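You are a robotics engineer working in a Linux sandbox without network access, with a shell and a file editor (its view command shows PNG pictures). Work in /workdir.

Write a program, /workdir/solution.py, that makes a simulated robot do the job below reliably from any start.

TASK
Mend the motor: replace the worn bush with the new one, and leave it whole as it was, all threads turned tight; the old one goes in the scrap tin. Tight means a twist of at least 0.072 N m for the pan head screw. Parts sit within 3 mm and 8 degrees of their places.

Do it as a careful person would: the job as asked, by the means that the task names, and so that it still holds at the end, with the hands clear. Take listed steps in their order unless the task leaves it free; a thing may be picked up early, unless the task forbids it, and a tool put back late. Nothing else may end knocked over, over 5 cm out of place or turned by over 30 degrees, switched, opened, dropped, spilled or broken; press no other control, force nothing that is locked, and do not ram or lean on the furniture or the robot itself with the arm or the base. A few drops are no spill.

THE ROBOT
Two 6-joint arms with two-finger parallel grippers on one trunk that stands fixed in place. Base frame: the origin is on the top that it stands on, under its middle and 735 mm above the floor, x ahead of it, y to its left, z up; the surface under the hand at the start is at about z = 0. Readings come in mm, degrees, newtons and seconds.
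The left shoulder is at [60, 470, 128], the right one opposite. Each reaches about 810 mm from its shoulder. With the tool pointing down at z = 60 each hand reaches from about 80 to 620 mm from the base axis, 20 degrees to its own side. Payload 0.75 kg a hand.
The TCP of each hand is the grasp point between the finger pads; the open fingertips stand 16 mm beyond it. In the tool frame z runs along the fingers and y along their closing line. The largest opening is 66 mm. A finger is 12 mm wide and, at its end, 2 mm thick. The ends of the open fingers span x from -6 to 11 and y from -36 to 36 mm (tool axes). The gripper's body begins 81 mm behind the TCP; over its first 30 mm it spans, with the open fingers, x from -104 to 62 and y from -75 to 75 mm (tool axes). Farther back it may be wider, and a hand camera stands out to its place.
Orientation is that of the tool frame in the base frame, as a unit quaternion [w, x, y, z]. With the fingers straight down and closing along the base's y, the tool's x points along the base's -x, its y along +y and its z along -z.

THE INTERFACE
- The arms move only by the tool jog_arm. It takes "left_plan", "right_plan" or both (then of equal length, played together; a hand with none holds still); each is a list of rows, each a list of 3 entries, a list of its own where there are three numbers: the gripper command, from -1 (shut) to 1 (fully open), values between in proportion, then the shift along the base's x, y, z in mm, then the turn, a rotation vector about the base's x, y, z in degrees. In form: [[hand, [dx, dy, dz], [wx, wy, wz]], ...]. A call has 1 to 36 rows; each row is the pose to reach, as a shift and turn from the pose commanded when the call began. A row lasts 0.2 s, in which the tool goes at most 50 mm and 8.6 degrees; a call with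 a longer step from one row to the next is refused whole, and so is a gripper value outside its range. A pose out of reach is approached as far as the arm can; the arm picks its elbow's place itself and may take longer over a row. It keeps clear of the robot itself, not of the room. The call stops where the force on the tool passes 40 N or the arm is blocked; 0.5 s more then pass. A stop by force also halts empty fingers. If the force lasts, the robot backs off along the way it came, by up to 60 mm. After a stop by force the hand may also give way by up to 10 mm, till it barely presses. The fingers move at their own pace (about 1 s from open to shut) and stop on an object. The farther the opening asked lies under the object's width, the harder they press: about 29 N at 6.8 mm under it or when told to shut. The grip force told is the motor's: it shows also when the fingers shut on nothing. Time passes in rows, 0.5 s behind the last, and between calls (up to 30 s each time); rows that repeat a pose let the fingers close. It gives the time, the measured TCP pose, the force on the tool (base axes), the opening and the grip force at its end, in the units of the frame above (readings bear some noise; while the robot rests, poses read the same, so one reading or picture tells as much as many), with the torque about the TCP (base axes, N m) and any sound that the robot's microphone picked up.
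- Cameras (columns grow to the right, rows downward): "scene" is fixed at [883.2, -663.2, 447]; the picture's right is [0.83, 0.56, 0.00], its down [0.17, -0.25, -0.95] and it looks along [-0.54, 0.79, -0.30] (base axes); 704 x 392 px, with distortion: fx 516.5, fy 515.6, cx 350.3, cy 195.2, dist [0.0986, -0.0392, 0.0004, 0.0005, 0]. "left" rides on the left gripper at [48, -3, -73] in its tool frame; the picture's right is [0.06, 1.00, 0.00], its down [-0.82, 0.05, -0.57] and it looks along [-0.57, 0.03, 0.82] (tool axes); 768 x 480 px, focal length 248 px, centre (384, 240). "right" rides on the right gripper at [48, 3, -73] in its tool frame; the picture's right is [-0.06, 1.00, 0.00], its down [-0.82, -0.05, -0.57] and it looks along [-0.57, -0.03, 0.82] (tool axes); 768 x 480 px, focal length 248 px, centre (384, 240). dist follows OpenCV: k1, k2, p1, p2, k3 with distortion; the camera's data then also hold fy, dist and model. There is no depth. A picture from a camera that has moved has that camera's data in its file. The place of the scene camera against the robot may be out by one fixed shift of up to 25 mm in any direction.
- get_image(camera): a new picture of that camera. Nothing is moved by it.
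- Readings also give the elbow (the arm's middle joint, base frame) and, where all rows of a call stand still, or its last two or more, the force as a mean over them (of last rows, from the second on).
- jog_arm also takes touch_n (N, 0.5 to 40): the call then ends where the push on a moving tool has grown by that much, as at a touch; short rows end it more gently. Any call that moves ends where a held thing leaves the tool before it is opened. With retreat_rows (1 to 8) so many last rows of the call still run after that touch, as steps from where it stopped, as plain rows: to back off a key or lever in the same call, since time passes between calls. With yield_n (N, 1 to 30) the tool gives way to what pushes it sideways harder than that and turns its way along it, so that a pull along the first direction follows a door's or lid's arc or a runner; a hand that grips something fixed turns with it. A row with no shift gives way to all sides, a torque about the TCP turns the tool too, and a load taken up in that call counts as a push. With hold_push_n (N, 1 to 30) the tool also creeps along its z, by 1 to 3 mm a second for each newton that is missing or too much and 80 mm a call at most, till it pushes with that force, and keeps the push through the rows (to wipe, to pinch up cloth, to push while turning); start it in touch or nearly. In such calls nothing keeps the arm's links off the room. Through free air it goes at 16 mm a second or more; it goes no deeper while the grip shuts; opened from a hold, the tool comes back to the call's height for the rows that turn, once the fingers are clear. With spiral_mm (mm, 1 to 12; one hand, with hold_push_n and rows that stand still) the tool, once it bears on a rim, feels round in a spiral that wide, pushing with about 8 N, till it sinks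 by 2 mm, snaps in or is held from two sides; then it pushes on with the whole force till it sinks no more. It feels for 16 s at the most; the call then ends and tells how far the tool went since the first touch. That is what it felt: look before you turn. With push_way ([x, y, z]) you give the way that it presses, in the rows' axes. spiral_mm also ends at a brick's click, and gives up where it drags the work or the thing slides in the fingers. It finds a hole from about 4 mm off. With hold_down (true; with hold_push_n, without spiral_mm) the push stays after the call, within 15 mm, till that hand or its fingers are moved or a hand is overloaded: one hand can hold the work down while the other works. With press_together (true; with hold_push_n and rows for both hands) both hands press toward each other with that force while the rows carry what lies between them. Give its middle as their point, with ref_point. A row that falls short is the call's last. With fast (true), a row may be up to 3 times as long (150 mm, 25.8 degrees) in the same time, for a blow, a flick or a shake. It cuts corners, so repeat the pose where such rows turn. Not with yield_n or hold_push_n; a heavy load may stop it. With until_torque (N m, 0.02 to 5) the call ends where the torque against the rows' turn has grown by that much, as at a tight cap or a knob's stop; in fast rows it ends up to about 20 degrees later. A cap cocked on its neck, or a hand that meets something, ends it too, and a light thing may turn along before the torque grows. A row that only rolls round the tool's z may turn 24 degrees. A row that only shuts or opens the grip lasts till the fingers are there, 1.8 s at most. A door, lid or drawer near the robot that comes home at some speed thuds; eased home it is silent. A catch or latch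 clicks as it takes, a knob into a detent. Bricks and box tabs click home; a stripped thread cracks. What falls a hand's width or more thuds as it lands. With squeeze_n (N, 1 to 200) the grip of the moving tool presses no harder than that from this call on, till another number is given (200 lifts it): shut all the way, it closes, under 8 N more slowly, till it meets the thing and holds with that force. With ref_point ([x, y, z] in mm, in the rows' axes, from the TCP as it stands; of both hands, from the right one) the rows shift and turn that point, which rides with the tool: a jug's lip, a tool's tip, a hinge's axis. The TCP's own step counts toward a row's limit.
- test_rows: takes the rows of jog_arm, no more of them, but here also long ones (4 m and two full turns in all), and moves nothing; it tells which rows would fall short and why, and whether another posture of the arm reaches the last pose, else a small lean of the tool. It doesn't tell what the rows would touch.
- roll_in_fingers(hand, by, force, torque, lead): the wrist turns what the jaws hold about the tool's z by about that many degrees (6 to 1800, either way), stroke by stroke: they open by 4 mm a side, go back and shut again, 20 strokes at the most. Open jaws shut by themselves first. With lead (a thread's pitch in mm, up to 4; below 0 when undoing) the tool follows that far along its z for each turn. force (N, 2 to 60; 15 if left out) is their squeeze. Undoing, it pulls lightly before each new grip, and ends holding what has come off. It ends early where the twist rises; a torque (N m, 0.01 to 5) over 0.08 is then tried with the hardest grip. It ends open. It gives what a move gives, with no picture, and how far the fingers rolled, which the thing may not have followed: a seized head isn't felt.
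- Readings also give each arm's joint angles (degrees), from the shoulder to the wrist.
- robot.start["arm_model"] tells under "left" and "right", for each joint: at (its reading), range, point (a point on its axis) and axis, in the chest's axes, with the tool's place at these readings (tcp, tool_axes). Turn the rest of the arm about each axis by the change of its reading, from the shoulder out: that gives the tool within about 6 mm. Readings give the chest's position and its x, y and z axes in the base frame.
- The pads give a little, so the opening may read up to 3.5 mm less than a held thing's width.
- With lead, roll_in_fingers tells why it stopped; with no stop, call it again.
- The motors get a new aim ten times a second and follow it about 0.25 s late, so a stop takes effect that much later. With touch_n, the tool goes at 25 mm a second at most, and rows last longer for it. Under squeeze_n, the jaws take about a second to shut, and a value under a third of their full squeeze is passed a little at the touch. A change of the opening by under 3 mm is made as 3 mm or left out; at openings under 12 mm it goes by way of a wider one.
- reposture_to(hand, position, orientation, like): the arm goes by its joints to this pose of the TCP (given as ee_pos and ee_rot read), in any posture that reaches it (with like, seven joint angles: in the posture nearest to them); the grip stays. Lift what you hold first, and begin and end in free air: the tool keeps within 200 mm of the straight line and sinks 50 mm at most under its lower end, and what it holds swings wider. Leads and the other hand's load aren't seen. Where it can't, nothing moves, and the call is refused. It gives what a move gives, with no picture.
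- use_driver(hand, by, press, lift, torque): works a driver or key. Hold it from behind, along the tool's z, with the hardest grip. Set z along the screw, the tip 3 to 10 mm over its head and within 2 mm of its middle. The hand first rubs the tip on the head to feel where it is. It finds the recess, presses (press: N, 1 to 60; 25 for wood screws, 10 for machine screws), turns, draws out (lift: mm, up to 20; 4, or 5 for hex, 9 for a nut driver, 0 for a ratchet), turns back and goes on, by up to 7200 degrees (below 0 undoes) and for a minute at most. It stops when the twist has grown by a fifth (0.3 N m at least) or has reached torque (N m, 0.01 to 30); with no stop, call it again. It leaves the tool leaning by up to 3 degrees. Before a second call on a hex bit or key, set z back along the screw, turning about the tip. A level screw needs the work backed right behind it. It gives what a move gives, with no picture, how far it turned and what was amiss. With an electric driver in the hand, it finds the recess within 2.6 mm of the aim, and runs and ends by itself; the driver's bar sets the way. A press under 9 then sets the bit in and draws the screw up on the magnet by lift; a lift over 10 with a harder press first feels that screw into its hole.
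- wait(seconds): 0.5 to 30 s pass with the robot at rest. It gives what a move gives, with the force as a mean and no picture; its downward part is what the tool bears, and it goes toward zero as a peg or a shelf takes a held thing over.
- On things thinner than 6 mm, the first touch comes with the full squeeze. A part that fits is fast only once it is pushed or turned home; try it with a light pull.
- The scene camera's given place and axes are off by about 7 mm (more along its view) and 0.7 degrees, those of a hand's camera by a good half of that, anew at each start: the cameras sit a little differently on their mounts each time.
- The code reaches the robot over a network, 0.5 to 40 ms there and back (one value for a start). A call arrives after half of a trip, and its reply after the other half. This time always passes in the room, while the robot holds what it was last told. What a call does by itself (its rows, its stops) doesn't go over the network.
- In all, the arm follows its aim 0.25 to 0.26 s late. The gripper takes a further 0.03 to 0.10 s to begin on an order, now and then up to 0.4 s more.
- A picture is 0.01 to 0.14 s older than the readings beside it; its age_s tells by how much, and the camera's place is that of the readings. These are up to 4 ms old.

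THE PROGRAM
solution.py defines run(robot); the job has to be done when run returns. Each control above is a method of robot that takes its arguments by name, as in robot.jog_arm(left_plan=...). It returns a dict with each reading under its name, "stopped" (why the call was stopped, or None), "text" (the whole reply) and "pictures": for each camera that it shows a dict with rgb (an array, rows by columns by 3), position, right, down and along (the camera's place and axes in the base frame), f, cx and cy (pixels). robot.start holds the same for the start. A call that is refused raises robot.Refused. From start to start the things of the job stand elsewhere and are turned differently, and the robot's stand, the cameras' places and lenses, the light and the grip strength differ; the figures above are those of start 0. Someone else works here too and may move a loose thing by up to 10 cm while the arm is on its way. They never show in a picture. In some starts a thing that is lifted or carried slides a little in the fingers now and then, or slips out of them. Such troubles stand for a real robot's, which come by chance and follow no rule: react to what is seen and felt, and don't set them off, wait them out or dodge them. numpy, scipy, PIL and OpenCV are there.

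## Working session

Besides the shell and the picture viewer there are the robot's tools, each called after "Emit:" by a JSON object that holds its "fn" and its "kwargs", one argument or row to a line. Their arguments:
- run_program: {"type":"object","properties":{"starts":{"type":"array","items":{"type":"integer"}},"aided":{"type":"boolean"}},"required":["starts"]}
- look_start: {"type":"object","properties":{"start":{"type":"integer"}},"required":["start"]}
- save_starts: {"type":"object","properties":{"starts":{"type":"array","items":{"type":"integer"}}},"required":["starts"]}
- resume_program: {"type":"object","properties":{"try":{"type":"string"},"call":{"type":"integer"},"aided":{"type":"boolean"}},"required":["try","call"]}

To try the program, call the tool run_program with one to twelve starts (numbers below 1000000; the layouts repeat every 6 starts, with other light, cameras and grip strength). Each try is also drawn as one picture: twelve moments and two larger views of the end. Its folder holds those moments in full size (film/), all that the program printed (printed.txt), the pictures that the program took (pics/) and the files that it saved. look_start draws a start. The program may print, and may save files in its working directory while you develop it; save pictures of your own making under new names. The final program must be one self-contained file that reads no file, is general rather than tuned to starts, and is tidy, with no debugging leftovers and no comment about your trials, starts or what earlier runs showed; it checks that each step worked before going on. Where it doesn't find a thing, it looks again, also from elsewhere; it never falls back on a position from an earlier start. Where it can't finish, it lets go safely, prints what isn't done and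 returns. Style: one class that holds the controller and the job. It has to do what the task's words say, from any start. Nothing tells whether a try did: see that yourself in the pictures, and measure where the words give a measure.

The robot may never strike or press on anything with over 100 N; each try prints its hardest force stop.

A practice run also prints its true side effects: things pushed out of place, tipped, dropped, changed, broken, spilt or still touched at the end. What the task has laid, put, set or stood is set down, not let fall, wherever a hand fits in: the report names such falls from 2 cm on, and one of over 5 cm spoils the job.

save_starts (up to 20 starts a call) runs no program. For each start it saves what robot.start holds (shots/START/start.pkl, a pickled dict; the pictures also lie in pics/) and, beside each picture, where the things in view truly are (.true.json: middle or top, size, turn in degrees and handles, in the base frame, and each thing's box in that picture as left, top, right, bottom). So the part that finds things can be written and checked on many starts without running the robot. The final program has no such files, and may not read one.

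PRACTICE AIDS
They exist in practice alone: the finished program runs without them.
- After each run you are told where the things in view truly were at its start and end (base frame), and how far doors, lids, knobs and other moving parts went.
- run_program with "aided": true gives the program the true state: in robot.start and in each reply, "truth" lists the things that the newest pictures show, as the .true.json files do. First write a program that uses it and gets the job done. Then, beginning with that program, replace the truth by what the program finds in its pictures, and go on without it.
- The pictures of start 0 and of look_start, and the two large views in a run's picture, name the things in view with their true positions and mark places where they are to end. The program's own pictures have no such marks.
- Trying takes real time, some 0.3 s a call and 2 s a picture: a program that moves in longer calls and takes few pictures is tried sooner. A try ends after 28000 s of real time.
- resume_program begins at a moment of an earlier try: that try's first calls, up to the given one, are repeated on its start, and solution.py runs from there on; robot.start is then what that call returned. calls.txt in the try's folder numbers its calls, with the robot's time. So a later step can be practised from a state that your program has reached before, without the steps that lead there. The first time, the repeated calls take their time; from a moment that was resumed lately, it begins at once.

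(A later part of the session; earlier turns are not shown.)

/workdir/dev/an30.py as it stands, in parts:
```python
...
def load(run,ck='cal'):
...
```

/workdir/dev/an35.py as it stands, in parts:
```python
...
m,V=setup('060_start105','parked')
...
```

View /tmp/s1.png

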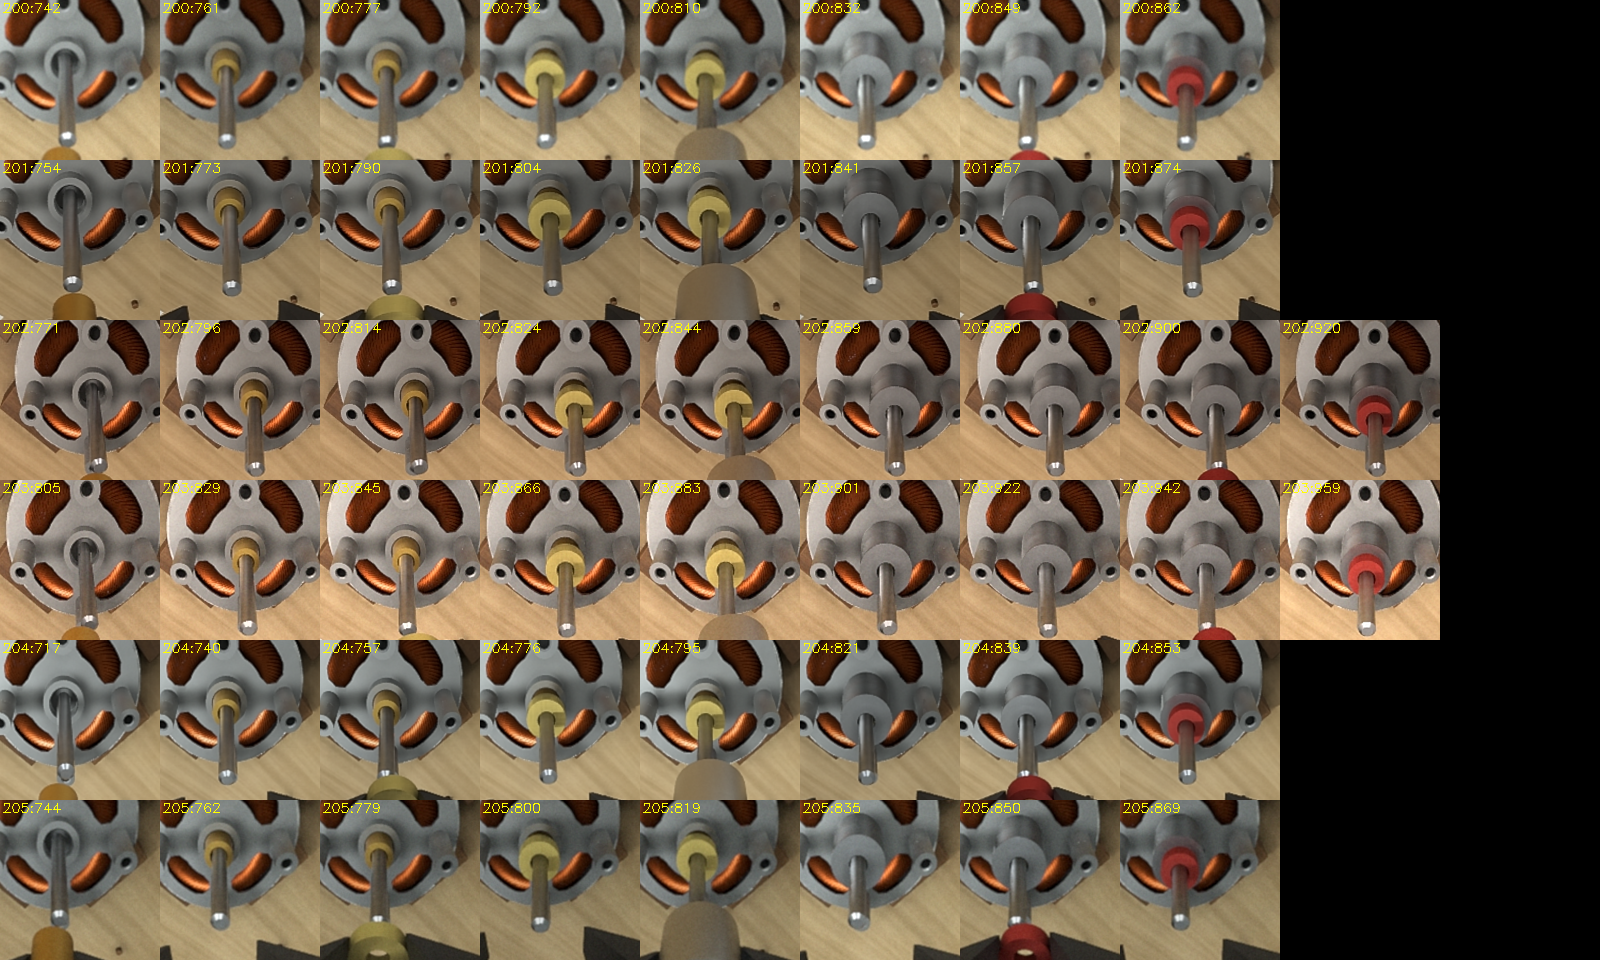

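View /tmp/s2.png

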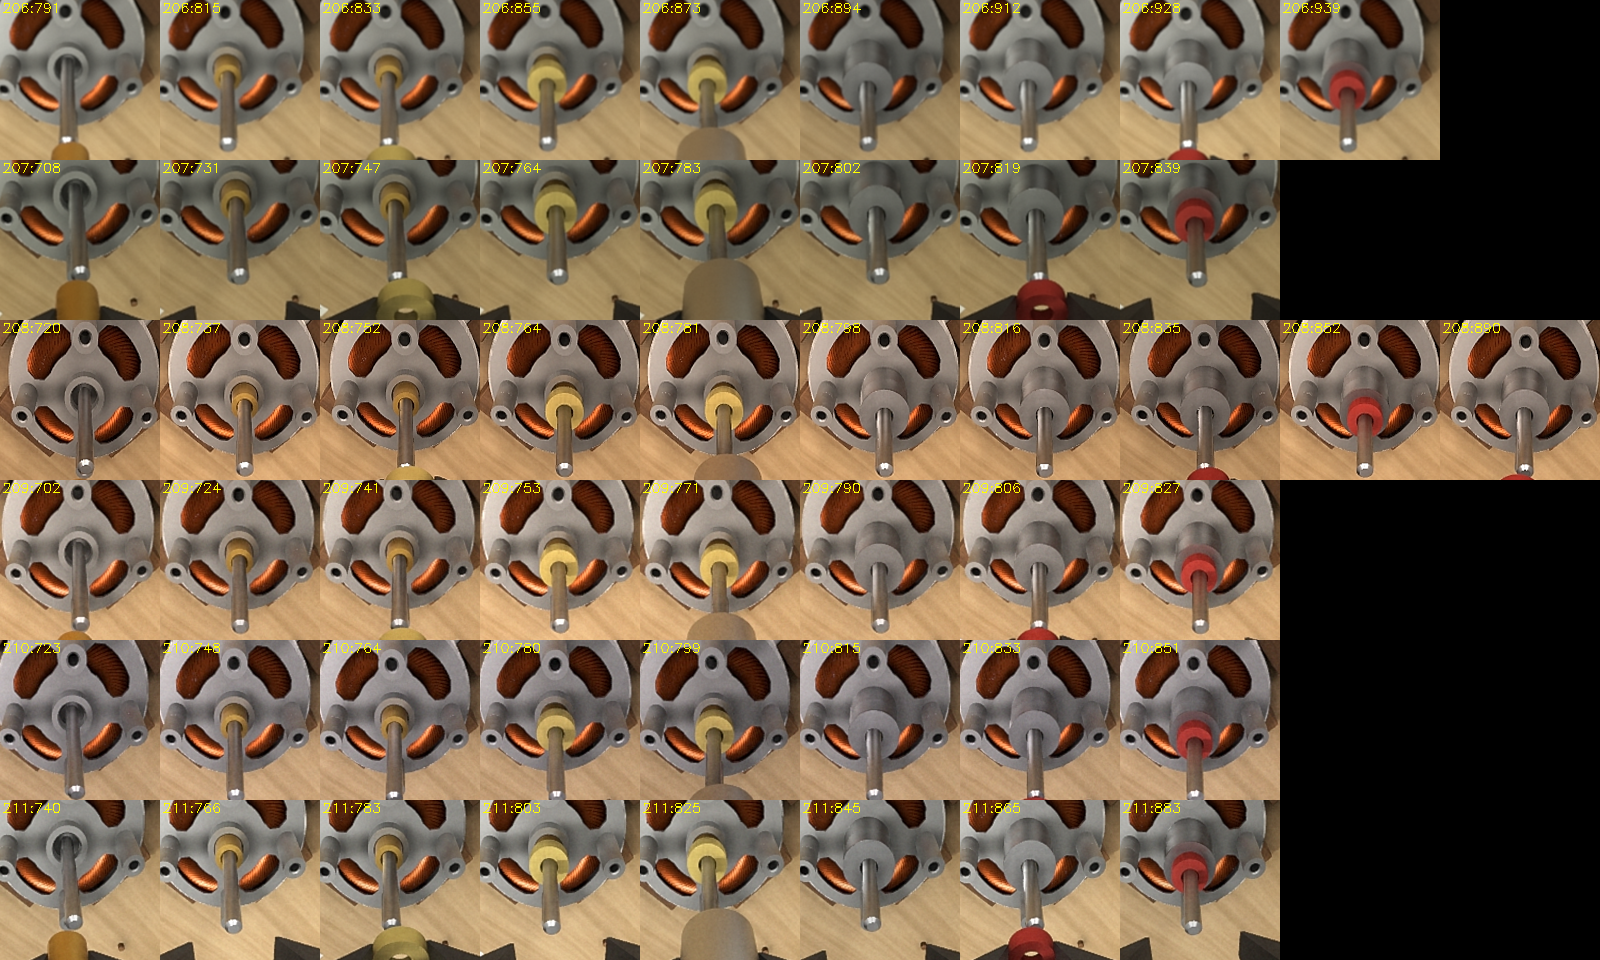

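```bash
cd /workdir && python3 - <<'EOF'
import glob,json,os,numpy as np
def tag(c,p,al):
    x,y,z=p
    if c=='l':
        if abs(x-426)<25 and abs(y-85)<20 and z<135: return 'W'
        return 'L%d,%d,%d'%(round(x,-1)/10,round(y,-1)/10,round(z,-1)/10)
    d=np.hypot(x-430,y+50)
    if d<120:
        if x<395 and y<-85 and x>365: return 'S' if z>230 else 'g'
        if 432<x<470 and -80<y<-30: return 'C' if z>265 else 'c'
        return 's'
    return 'R%d,%d,%d'%(round(x,-1)/10,round(y,-1)/10,round(z,-1)/10)
for s in range(200,212):
    L=[]
    for j in glob.glob(f'runs/068_start{s}/pics/*.json'):
        b=os.path.basename(j)[:-5]; m=json.load(open(j)); L.append((int(b.split('_')[0]),b.split('_')[1][0],m['position'],m['along']))
    L=sorted(L)[21:]
    print(s,' '.join(tag(c,p,a) for n,c,p,a in L))
EOF
grep -h "SEATED bush retainer" runs/06[4-7]_start*/log.txt | awk '{print $NF}' | sort | uniq -c; grep -h "SEATED bush retainer" runs/067_start*/log.txt
```

```text
200 S s s s s s s C C c R52,-33,22 S g R32,-24,15 S g R33,-30,15 S g R31,-35,15 S g R30,-2,14 L35,26,28 L29,10,14 L29,10,9 L33,29,14 L38,18,28 L42,15,14 L42,14,9 L30,10,14 R30,-2,14 R30,-1,10 S S R31,-36,14 R31,-35,8 S S R32,-30,14 R33,-30,10 S S R32,-25,14 R32,-24,8 S S R50,-32,20 C R52,-33,21 R52,-32,16 W C c W W C C S s s s
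201 L30,13,24 S s s s s s C c R52,-35,21 S S g R32,-25,15 S g R32,-30,15 S g R31,-36,14 S g R31,-2,15 L36,26,28 L30,11,15 L30,10,10 L33,29,14 L38,19,28 L43,15,15 L43,15,10 L30,11,15 R31,-3,15 R31,-3,10 S S R30,-36,15 R31,-36,9 S S R32,-31,15 R32,-30,10 S S R32,-25,14 R32,-25,9 S S R50,-33,19 C R52,-35,21 R52,-34,16 W C c W W s C S s s s s s
202 s s s s C C c R52,-33,22 S g S g R32,-24,15 S g R32,-29,15 S g R31,-35,14 S g R29,-1,15 L35,26,28 L29,10,14 L29,9,9 L33,28,14 L38,18,28 L42,14,14 L43,14,9 L29,9,15 R29,-1,14 R29,0,10 S S R31,-35,14 R31,-35,9 S S R32,-29,14 R32,-29,10 S S g S R31,-24,15 R32,-23,9 S S R50,-31,20 C R52,-33,22 R52,-32,17 W C c W W s C s s s s s s
203 L30,13,25 S s s s s s s s C C c R52,-34,22 S g R32,-24,14 S g R32,-30,14 S g R31,-35,14 S g R30,-1,15 L35,26,28 L29,11,14 L29,10,10 L32,29,14 L37,19,28 L42,15,15 L43,15,10 L29,11,15 R30,-1,14 R30,-1,10 S S R30,-36,14 R31,-36,8 S S R32,-30,14 R32,-30,10 S S g S R32,-25,14 R32,-24,9 S S R50,-32,20 C R52,-34,21 R52,-32,16 W C c W W c W W C C C C S s s C C c R52,-34,22 R50,-32,20 R50,-32,20 R55,-19,14 R50,-35,20 R50,-32,20 C R52,-33,22 R52,-32,16 W C c W W C C S g s s s s s s s
204 S s s s s C C c R52,-33,22 S g R33,-25,14 S g R33,-30,14 S g R32,-36,15 S g R31,-2,15 L35,26,28 L29,10,15 L29,10,10 L33,28,14 L38,18,28 L42,14,14 L42,14,9 L29,10,15 R30,-2,14 R31,-2,10 S S R31,-36,14 R32,-36,8 S S R33,-30,14 R33,-30,10 S S R32,-25,14 R32,-25,9 S S R50,-31,20 C R52,-33,21 R52,-32,16 R41,-20,28 R49,-19,21 R48,-18,16 R52,-33,22 R50,-31,20 C R52,-33,21 R52,-32,16 W C c W W C C S g s s s s s
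205 S s s s s s C C c R52,-33,21 S g R32,-25,15 S g R32,-30,15 S g R31,-36,14 S g R31,-2,14 L35,26,28 L29,11,14 L29,10,10 L33,29,14 L38,18,28 L42,15,15 L42,15,10 L29,10,15 R31,-2,14 R31,-2,9 S S R31,-36,14 R31,-36,9 S S R32,-30,14 R33,-30,10 S S R32,-25,14 R32,-24,8 S S R50,-32,20 C R52,-33,21 R52,-32,16 W C c W W C C S s s s s
206 S s s s s s s s s s C C c R52,-34,22 S g R32,-24,14 S g R32,-30,15 S g R31,-35,14 S g R30,-2,14 L35,26,28 L29,11,14 L29,10,9 L33,29,14 L38,18,28 L42,14,15 L43,14,9 L29,10,15 R30,-2,14 R30,-1,10 S S R31,-36,14 R31,-35,9 S S R32,-30,14 R33,-30,10 S S g S R32,-25,14 R32,-24,8 S S R50,-32,20 C R52,-33,21 R52,-32,16 W C c W W C C S s s s s s
207 L30,13,25 S s s s s s C c R52,-35,21 S g R32,-25,15 S g R32,-31,15 S g R31,-36,15 S g R31,-3,15 L36,26,28 L30,11,14 L30,10,9 L33,29,14 L38,19,28 L42,15,14 L43,14,10 L30,10,15 R31,-3,14 R31,-2,10 S S R30,-36,14 R31,-36,9 S S R32,-31,14 R32,-31,10 S S R32,-25,14 R32,-25,9 S S R50,-33,19 C R52,-35,21 R52,-34,16 R52,-35,21 R50,-34,19 C R52,-35,21 R51,-34,16 W C c W W c W W s C S s s s s
208 s s s s C C c R52,-33,22 S g R32,-24,14 S g R32,-29,14 S g R31,-35,15 S g R29,-1,15 L35,26,28 L29,10,14 L29,10,9 L33,28,14 L38,18,28 L42,14,14 L42,14,9 L29,9,15 R28,-1,14 R29,0,10 S S R31,-35,14 R31,-35,8 S S R32,-29,14 R32,-29,10 S S g S R31,-24,14 R32,-23,9 S S g R32,-23,15 R32,-24,15 R32,-23,9 S S R50,-31,20 C R52,-33,22 R52,-32,16 W C c W W c W W s C s C s s s C C c R52,-33,22 R50,-31,21 C R52,-33,22 R52,-32,17 W C c W W C C s s s s s s
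209 L30,13,24 S s s s C C c R52,-34,22 S g R32,-24,14 S g R32,-30,14 S g R31,-35,14 S g R30,-1,15 L35,26,28 L29,11,14 L30,11,10 L33,29,14 L37,19,28 L42,15,15 L43,15,10 L29,11,15 R30,-1,14 R30,-1,10 S S R31,-36,14 R31,-35,8 S S R32,-30,14 R32,-30,10 S S R32,-24,14 R32,-24,8 S S R50,-32,20 C R52,-33,22 R52,-32,16 W C c W W C C S s s s s s
210 S s s s s C C c R52,-33,22 S g R32,-24,14 S g R33,-30,15 S g R31,-36,15 S g R30,-2,15 L35,26,28 L29,10,14 L29,10,9 L33,28,14 L37,18,28 L42,14,15 L42,14,10 L29,10,15 R30,-2,14 R31,-2,10 S S R31,-36,14 R31,-36,9 S S R33,-30,14 R33,-30,10 S S R32,-25,14 R32,-25,9 S S R50,-31,20 C R52,-33,21 R52,-32,16 W C c W W C C S s s s s s
211 S s s s s s C C c R52,-33,21 S g R32,-25,14 S g R33,-30,14 S g R31,-36,14 S g R31,-2,15 L35,26,28 L29,11,14 L29,10,10 L32,28,14 L38,19,28 L42,15,15 L42,14,10 L29,11,15 R31,-2,14 R31,-2,9 S S R30,-36,15 R31,-36,9 S S R32,-30,14 R33,-30,10 S S R32,-25,14 R32,-25,9 S S R50,-32,20 C R52,-33,21 R51,-32,16 W C c W W C C S s s s
      4 0
     35 1
[748 1276s] SEATED bush retainer [-0.28  0.11  1.43] 0.82 1
[804 1349s] SEATED bush retainer [-0.42 -0.05  1.83] 0.84 1
[771 1339s] SEATED bush retainer [-0.21 -0.1   1.32] 0.87 1
[993 1663s] SEATED bush retainer [-0.16  0.15  1.39] 0.75 1
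[773 1320s] SEATED bush retainer [-0.3   0.19  1.17] 0.78 1
[783 1347s] SEATED bush retainer [-0.3   0.05  1.56] 0.82 1
[811 1372s] SEATED bush retainer [-0.25  0.04  1.69] 0.85 1
[768 1309s] SEATED bush retainer [-0.17  0.01  1.52] 0.8 1
[908 1526s] SEATED bush retainer [-0.14  0.06  1.51] 0.84 1
[780 1324s] SEATED bush retainer [-0.29 -0.07  1.38] 0.8 1
[761 1298s] SEATED bush retainer [-0.15  0.06  1.35] 0.82 1
[755 1314s] SEATED bush retainer [-0.08 -0.03  1.32] 0.85 1
```

```bash
cd /workdir && for f in $(grep -l "SEATED bush retainer.* 0$" runs/06[4-7]_start*/log.txt); do echo == $f; grep -n -B9 -A22 "SEATED bush retainer.* 0$" $f | grep -E "push|SEATED|HEARD|TRUTH|took" | cut -c1-260; done
```

```text
== runs/064_start125/log.txt
247-[729 1300s] push 15 [0.5, 0.3, 13.8] [ 2.14  2.61 -0.4 ] 0
248-[730 1301s] push 20 [0.6, 0.1, 17.5] [ 1.95  2.23 -4.73] 0
251:[736 1306s] SEATED bush retainer [-0.3   0.25  2.54] 0.76 0
255-[743 1313s] took bush retainer [ 9.13  0.   30.01] [ 9.49 -0.13 29.89] 0.76 27.8 32.7
256-[745 1315s] push 15 [-1.0, -1.1, 14.8] [ 2.4   3.71 -0.2 ] 0
257-[746 1316s] push 20 [0.5, 1.1, 20.6] [ 2.39  3.71 -1.32] 0
258-[747 1318s] HEARD  snap snap
259-[747 1318s] push 25 [-1.2, -0.9, 21.1] [ 2.3   3.06 -3.64] 1
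262-[753 1323s] SEATED bush retainer [-0.22  0.1   1.15] 0.89 1
264-[753 1323s] TRUTH [('new bush', [429.0, -49.0, 90.0], 0), ('elt ring', [429.0, -50.0, 104.0], 0), (' slinger', [375.0, -198.0, 16.0], 0), ('retainer', [429.0, -49.0, 95.0], 0), ('orn bush', [390.0, 249.0, 26.0], 0), ('er motor', [414.0, -49.0, 87.0], 0)]
271-[764 1336s] took oil slinger [ 3.2   0.   18.26] [ 3.33 -0.12 18.22] 0.95 17.8 5.1
== runs/064_start130/log.txt
262-[755 1336s] push 15 [-1.7, -2.1, 14.8] [ 2.17  4.04 -0.18] 0
263-[756 1338s] push 20 [0.2, 2.0, 20.2] [ 2.19  4.15 -0.41] 0
264-[757 1339s] push 25 [0.3, 1.2, 20.3] [ 1.54  3.62 -7.28] 0
267:[763 1344s] SEATED bush retainer [-0.23  0.01  2.83] 0.84 0
271-[775 1356s] took bush retainer [ 8.32 -0.   31.2 ] [ 8.55 -0.15 31.13] 0.78 27.9 32.9
272-[777 1359s] push 15 [-1.2, -0.4, 14.6] [ 1.94  3.28 -0.08] 0
273-[778 1360s] push 20 [-1.7, -1.4, 18.7] [ 1.84  3.51 -0.4 ] 0
274-[779 1361s] push 25 [2.1, 1.0, 19.1] [ 0.94  2.52 -8.42] 0
277:[785 1366s] SEATED bush retainer [-0.19  0.02  2.44] 0.82 0
281-[792 1373s] took bush retainer [ 7.62 -0.   30.66] [ 7.86 -0.17 30.58] 0.76 27.9 32.7
282-[794 1376s] push 15 [-1.2, -1.8, 13.6] [ 1.72  3.3  -0.15] 0
283-[795 1377s] push 20 [-1.9, -0.9, 18.1] [ 1.72  3.31 -0.4 ] 0
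284-[796 1378s] HEARD  snap snap
285-[796 1378s] push 25 [-1.4, -0.2, 21.0] [ 0.7   2.67 -8.63] 1
288-[802 1383s] SEATED bush retainer [-0.21  0.    1.46] 0.8 1
290-[802 1383s] TRUTH [('new bush', [429.0, -49.0, 90.0], 0), ('elt ring', [429.0, -49.0, 104.0], 0), (' slinger', [375.0, -201.0, 16.0], 0), ('retainer', [429.0, -49.0, 95.0], 0), ('orn bush', [392.0, 251.0, 26.0], 0), ('er motor', [414.0, -49.0, 87.0], 0)]
297-[816 1399s] took oil slinger [ 4.03 -0.   20.44] [ 4.52 -0.06 20.29] 0.91 17.7 3.9
== runs/066_start154/log.txt
252-[773 1298s] push 15 [-1.2, -1.5, 13.8] [ 1.36  2.85 -0.03] 0
253-[774 1299s] push 20 [0.7, -0.2, 17.2] [ 1.05  2.68 -2.85] 0
254-[775 1300s] push 25 [0.8, 1.4, 20.9] [ 0.2   1.82 -6.87] 0
257:[781 1305s] SEATED bush retainer [-0.32  0.01  2.43] 0.84 0
261-[794 1318s] took bush retainer [ 7.5   0.   31.61] [ 7.13  0.12 31.73] 0.75 27.8 25.8
262-[796 1320s] push 15 [-0.3, -1.1, 14.2] [ 1.07  2.23 -0.19] 0
263-[797 1321s] push 20 [-1.8, -2.4, 18.3] [ 0.61  2.57 -0.79] 0
264-[798 1322s] HEARD  snap snap
265-[798 1322s] push 25 [1.4, 1.3, 16.8] [ -0.34   1.14 -11.37] 1
268-[804 1327s] SEATED bush retainer [-0.12  0.01  1.52] 0.85 1
270-[804 1327s] TRUTH [('new bush', [429.0, -49.0, 90.0], 0), ('elt ring', [429.0, -49.0, 104.0], 0), (' slinger', [377.0, -202.0, 16.0], 0), ('retainer', [429.0, -50.0, 95.0], 0), ('orn bush', [390.0, 247.0, 26.0], 0), ('er motor', [414.0, -50.0, 87.0], 0)]
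277-[820 1344s] took oil slinger [ 7.39  0.   20.16] [ 5.99 -0.17 20.61] 0.87 17.8 4.3
```

```bash
cd /workdir && cat > dev/an51.py <<'EOF'
import sys, glob, json, os, numpy as np, cv2
def sheet(items, cols=4, w=480):
    cells=[]
    for s,n in items:
        f=glob.glob(f'runs/068_start{s}/pics/{n:03d}_*.png')[0]
        im=cv2.resize(cv2.imread(f),(w,w*480//768),interpolation=cv2.INTER_AREA); cv2.putText(im,f'{s}:{n}',(4,18),0,0.6,(0,255,255),2); cells.append(im)
    while len(cells)%cols: cells.append(np.zeros_like(cells[0]))
    cv2.imwrite('/tmp/a.png',np.vstack([np.hstack(cells[i:i+cols]) for i in range(0,len(cells),cols)]))
def nums(s): return sorted(int(os.path.basename(j).split('_')[0]) for j in glob.glob(f'runs/068_start{s}/pics/*.json'))
if __name__=='__main__':
    s,a,b=map(int,sys.argv[1:4]); N=[n for n in nums(s) if a<=n<=b]; print(N); sheet([(s,n) for n in N])
EOF
python3 - <<'EOF'
import sys; sys.path.insert(0,'/workdir/dev')
import os; os.chdir('/workdir')
from an51 import *
for s in (202,203,204,207,208): print(s,[n for n in nums(s) if n>540])
EOF
python3 dev/an51.py 208 835 902
```

```text
202 [546, 552, 566, 575, 584, 595, 601, 614, 625, 631, 644, 654, 660, 676, 687, 694, 699, 707, 711, 724, 728, 737, 747, 754, 766, 771, 796, 802, 809, 814, 824, 831, 840, 844, 859, 870, 880, 886, 896, 900, 920, 927, 933, 939, 948, 958, 960, 963, 980, 992, 1003, 1008, 1012, 1109, 1258, 1329, 1392, 1453]
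203 [573, 578, 589, 601, 607, 618, 628, 634, 649, 659, 665, 672, 682, 689, 703, 713, 720, 725, 735, 740, 752, 756, 769, 779, 786, 801, 805, 829, 835, 841, 845, 866, 872, 879, 883, 901, 911, 922, 928, 938, 942, 959, 966, 972, 978, 986, 993, 995, 998, 1003, 1011, 1014, 1018, 1030, 1045, 1050, 1057, 1062, 1066, 1092, 1125, 1149, 1154, 1165, 1176, 1183, 1208, 1215, 1231, 1248, 1254, 1260, 1270, 1277, 1279, 1282, 1285, 1294, 1306, 1311, 1316, 1375, 1424, 1529, 1587, 1648, 1702, 1743, 1774]
204 [546, 552, 563, 569, 578, 588, 594, 604, 614, 620, 628, 638, 646, 651, 657, 661, 673, 677, 683, 693, 701, 713, 717, 740, 746, 753, 757, 776, 782, 791, 795, 821, 827, 835, 839, 853, 861, 867, 873, 880, 890, 895, 901, 911, 919, 925, 931, 938, 945, 947, 950, 955, 967, 978, 983, 988, 1046, 1100, 1254, 1355, 1403, 1431]
207 [542, 548, 554, 564, 570, 577, 587, 593, 601, 611, 618, 624, 634, 641, 646, 652, 656, 669, 673, 679, 689, 696, 704, 708, 731, 737, 743, 747, 764, 771, 779, 783, 802, 808, 815, 819, 839, 846, 852, 858, 868, 876, 883, 890, 896, 902, 911, 913, 916, 922, 930, 933, 948, 962, 973, 978, 982, 1094, 1244, 1347, 1401]
208 [545, 553, 563, 570, 579, 589, 595, 601, 612, 618, 624, 634, 641, 646, 659, 663, 675, 679, 689, 699, 707, 716, 720, 737, 742, 748, 752, 764, 770, 777, 781, 798, 806, 816, 823, 831, 835, 852, 862, 873, 877, 886, 890, 902, 909, 915, 921, 928, 936, 938, 941, 947, 958, 961, 975, 985, 996, 1001, 1007, 1012, 1017, 1050, 1077, 1103, 1108, 1121, 1133, 1140, 1146, 1152, 1162, 1169, 1171, 1174, 1178, 1193, 1204, 1209, 1213, 1309, 1462, 1495, 1594, 1651]
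[835, 852, 862, 873, 877, 886, 890, 902]
```

View /tmp/a.png

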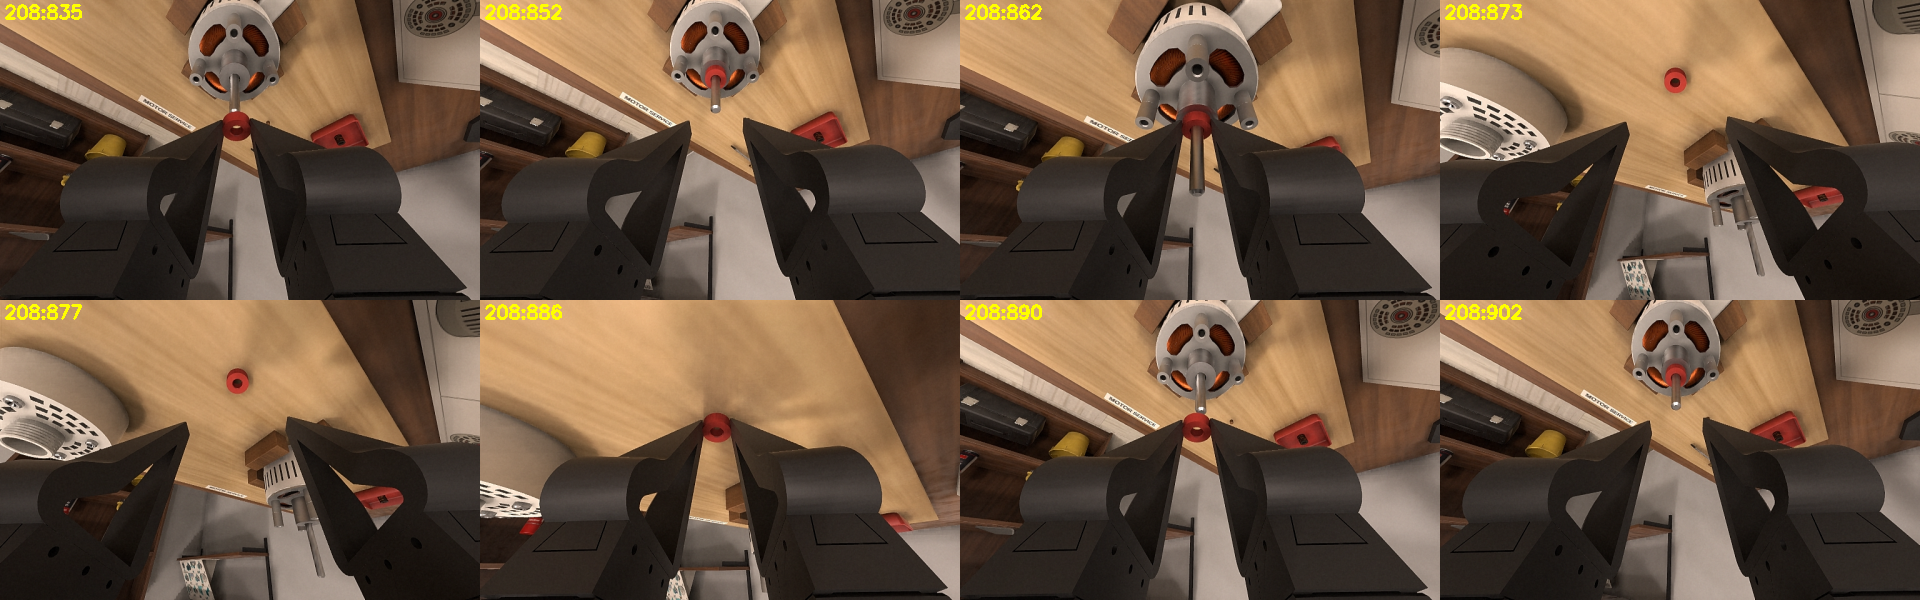

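```bash
cd /workdir && python3 - <<'EOF'
import sys; sys.path.insert(0,'/workdir/dev')
from an51 import *
import shutil
sheet([(203,n) for n in (1003,1011,1018,1030,1045,1050,1057,1062,1154,1176,1183,1208,1215,1231,1248,1316)],4,450); shutil.copy('/tmp/a.png','/tmp/s1.png')
sheet([(204,n) for n in (880,890,895,901)]+[(207,n) for n in (868,876,883,930)]+[(208,n) for n in (947,961,975,996,1007,1108,1140,1213)],4,450); shutil.copy('/tmp/a.png','/tmp/s2.png')
EOF
```

```text
(no output)
```

View /tmp/s1.png

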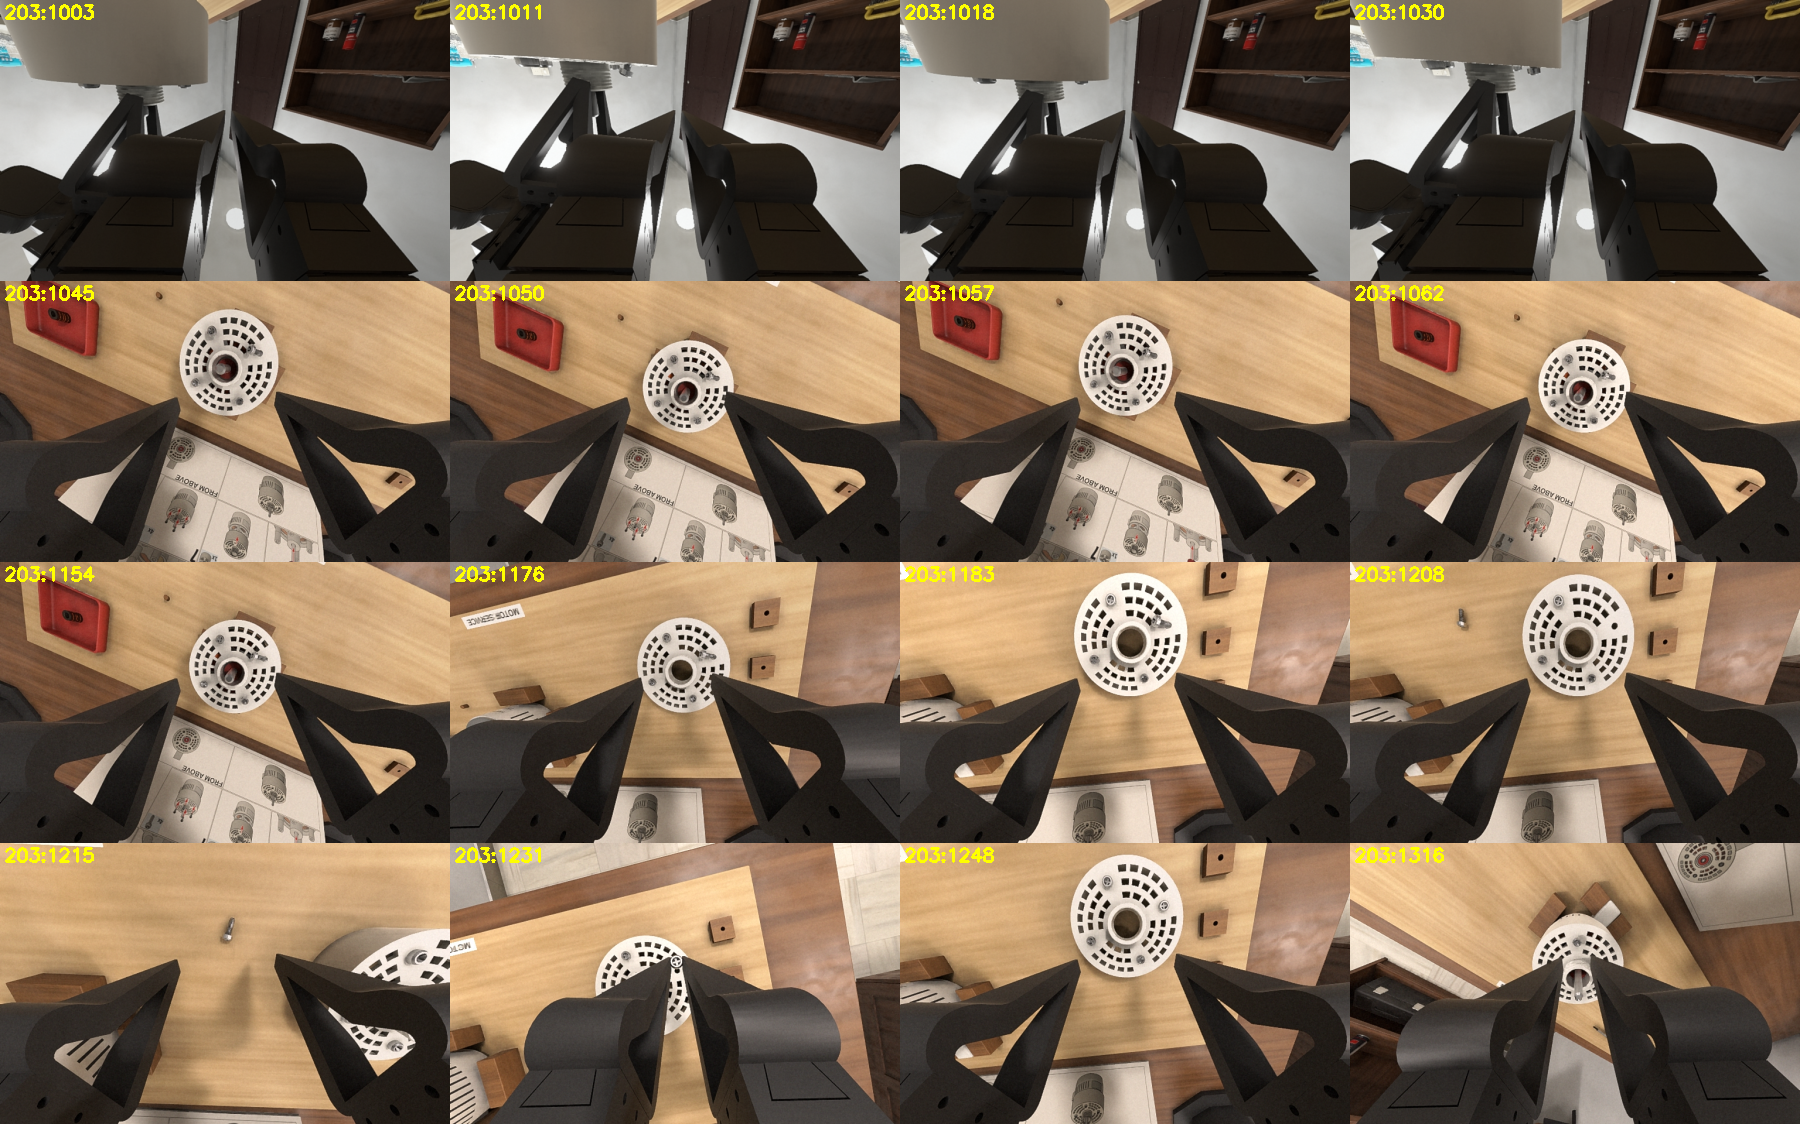

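View /tmp/s2.png

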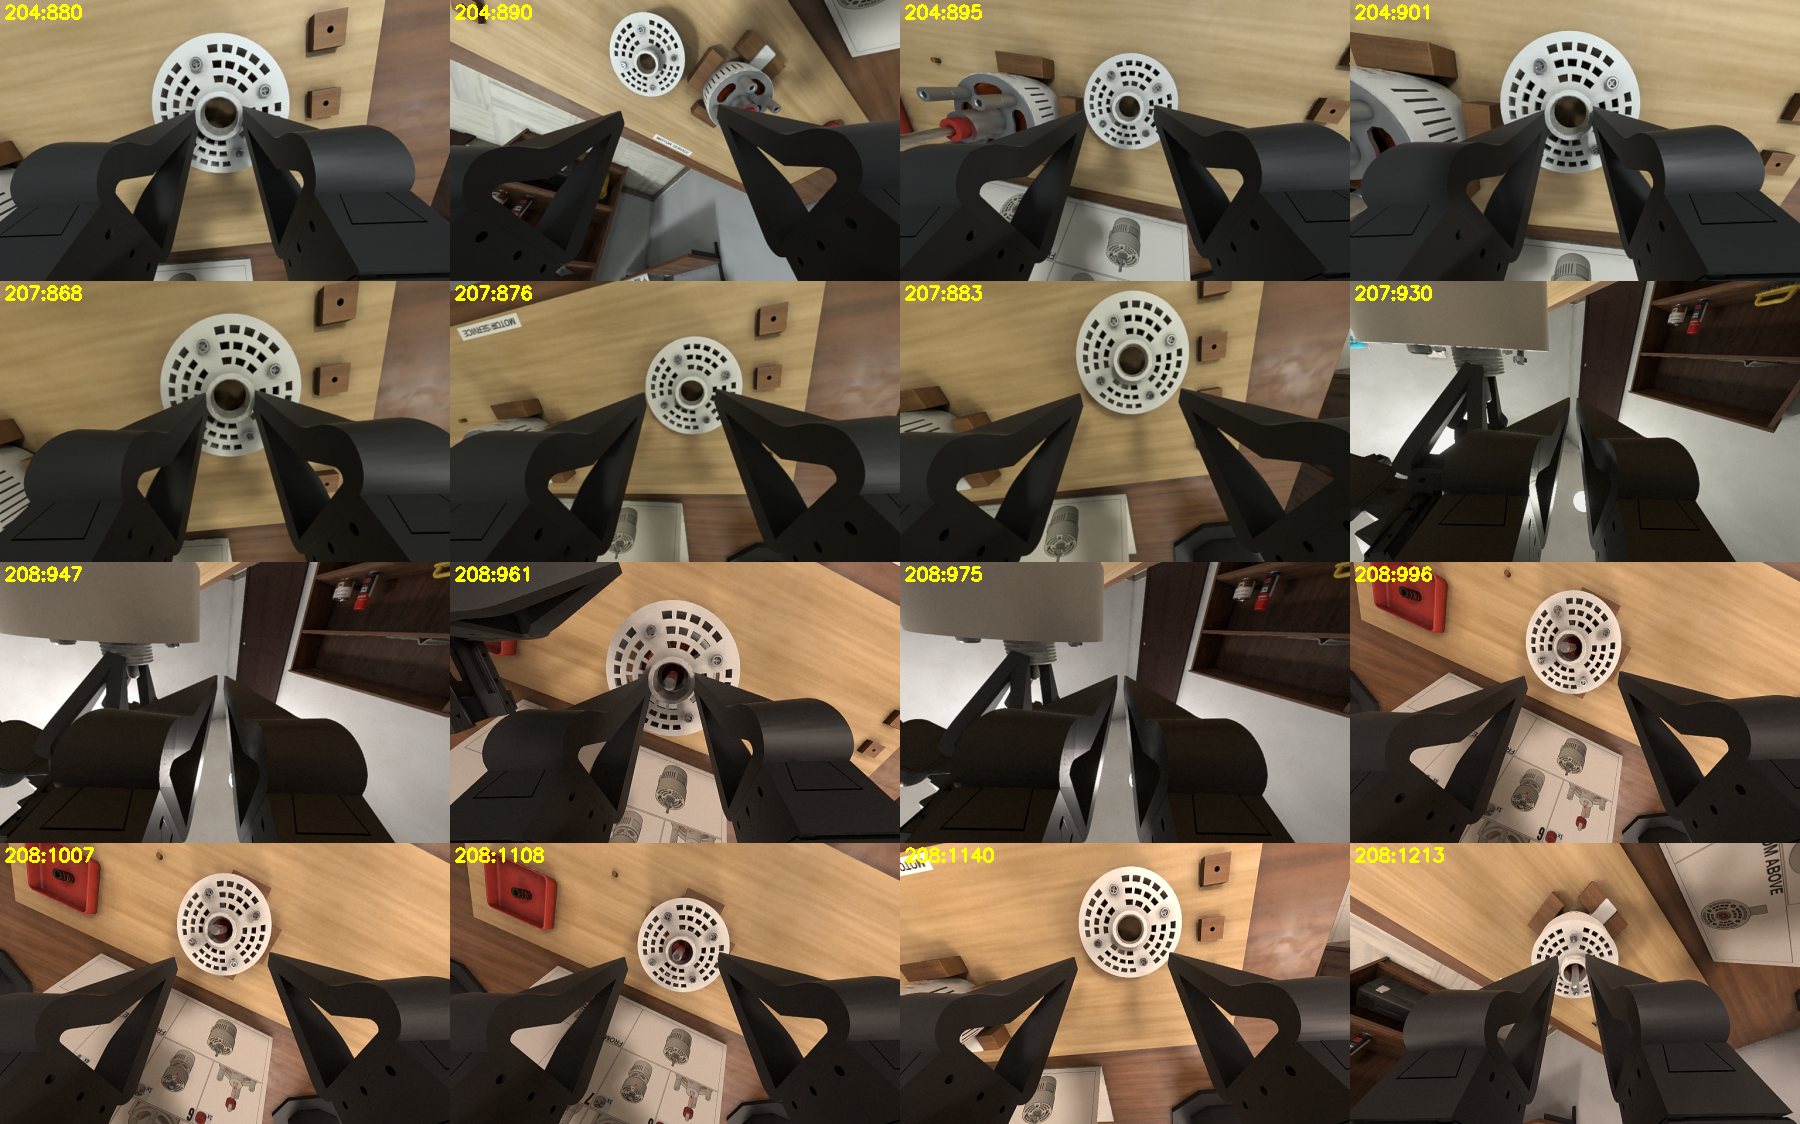

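```bash
cd /workdir
cmp solution.py dev/final_v13.py
```

```text
(no output)
```

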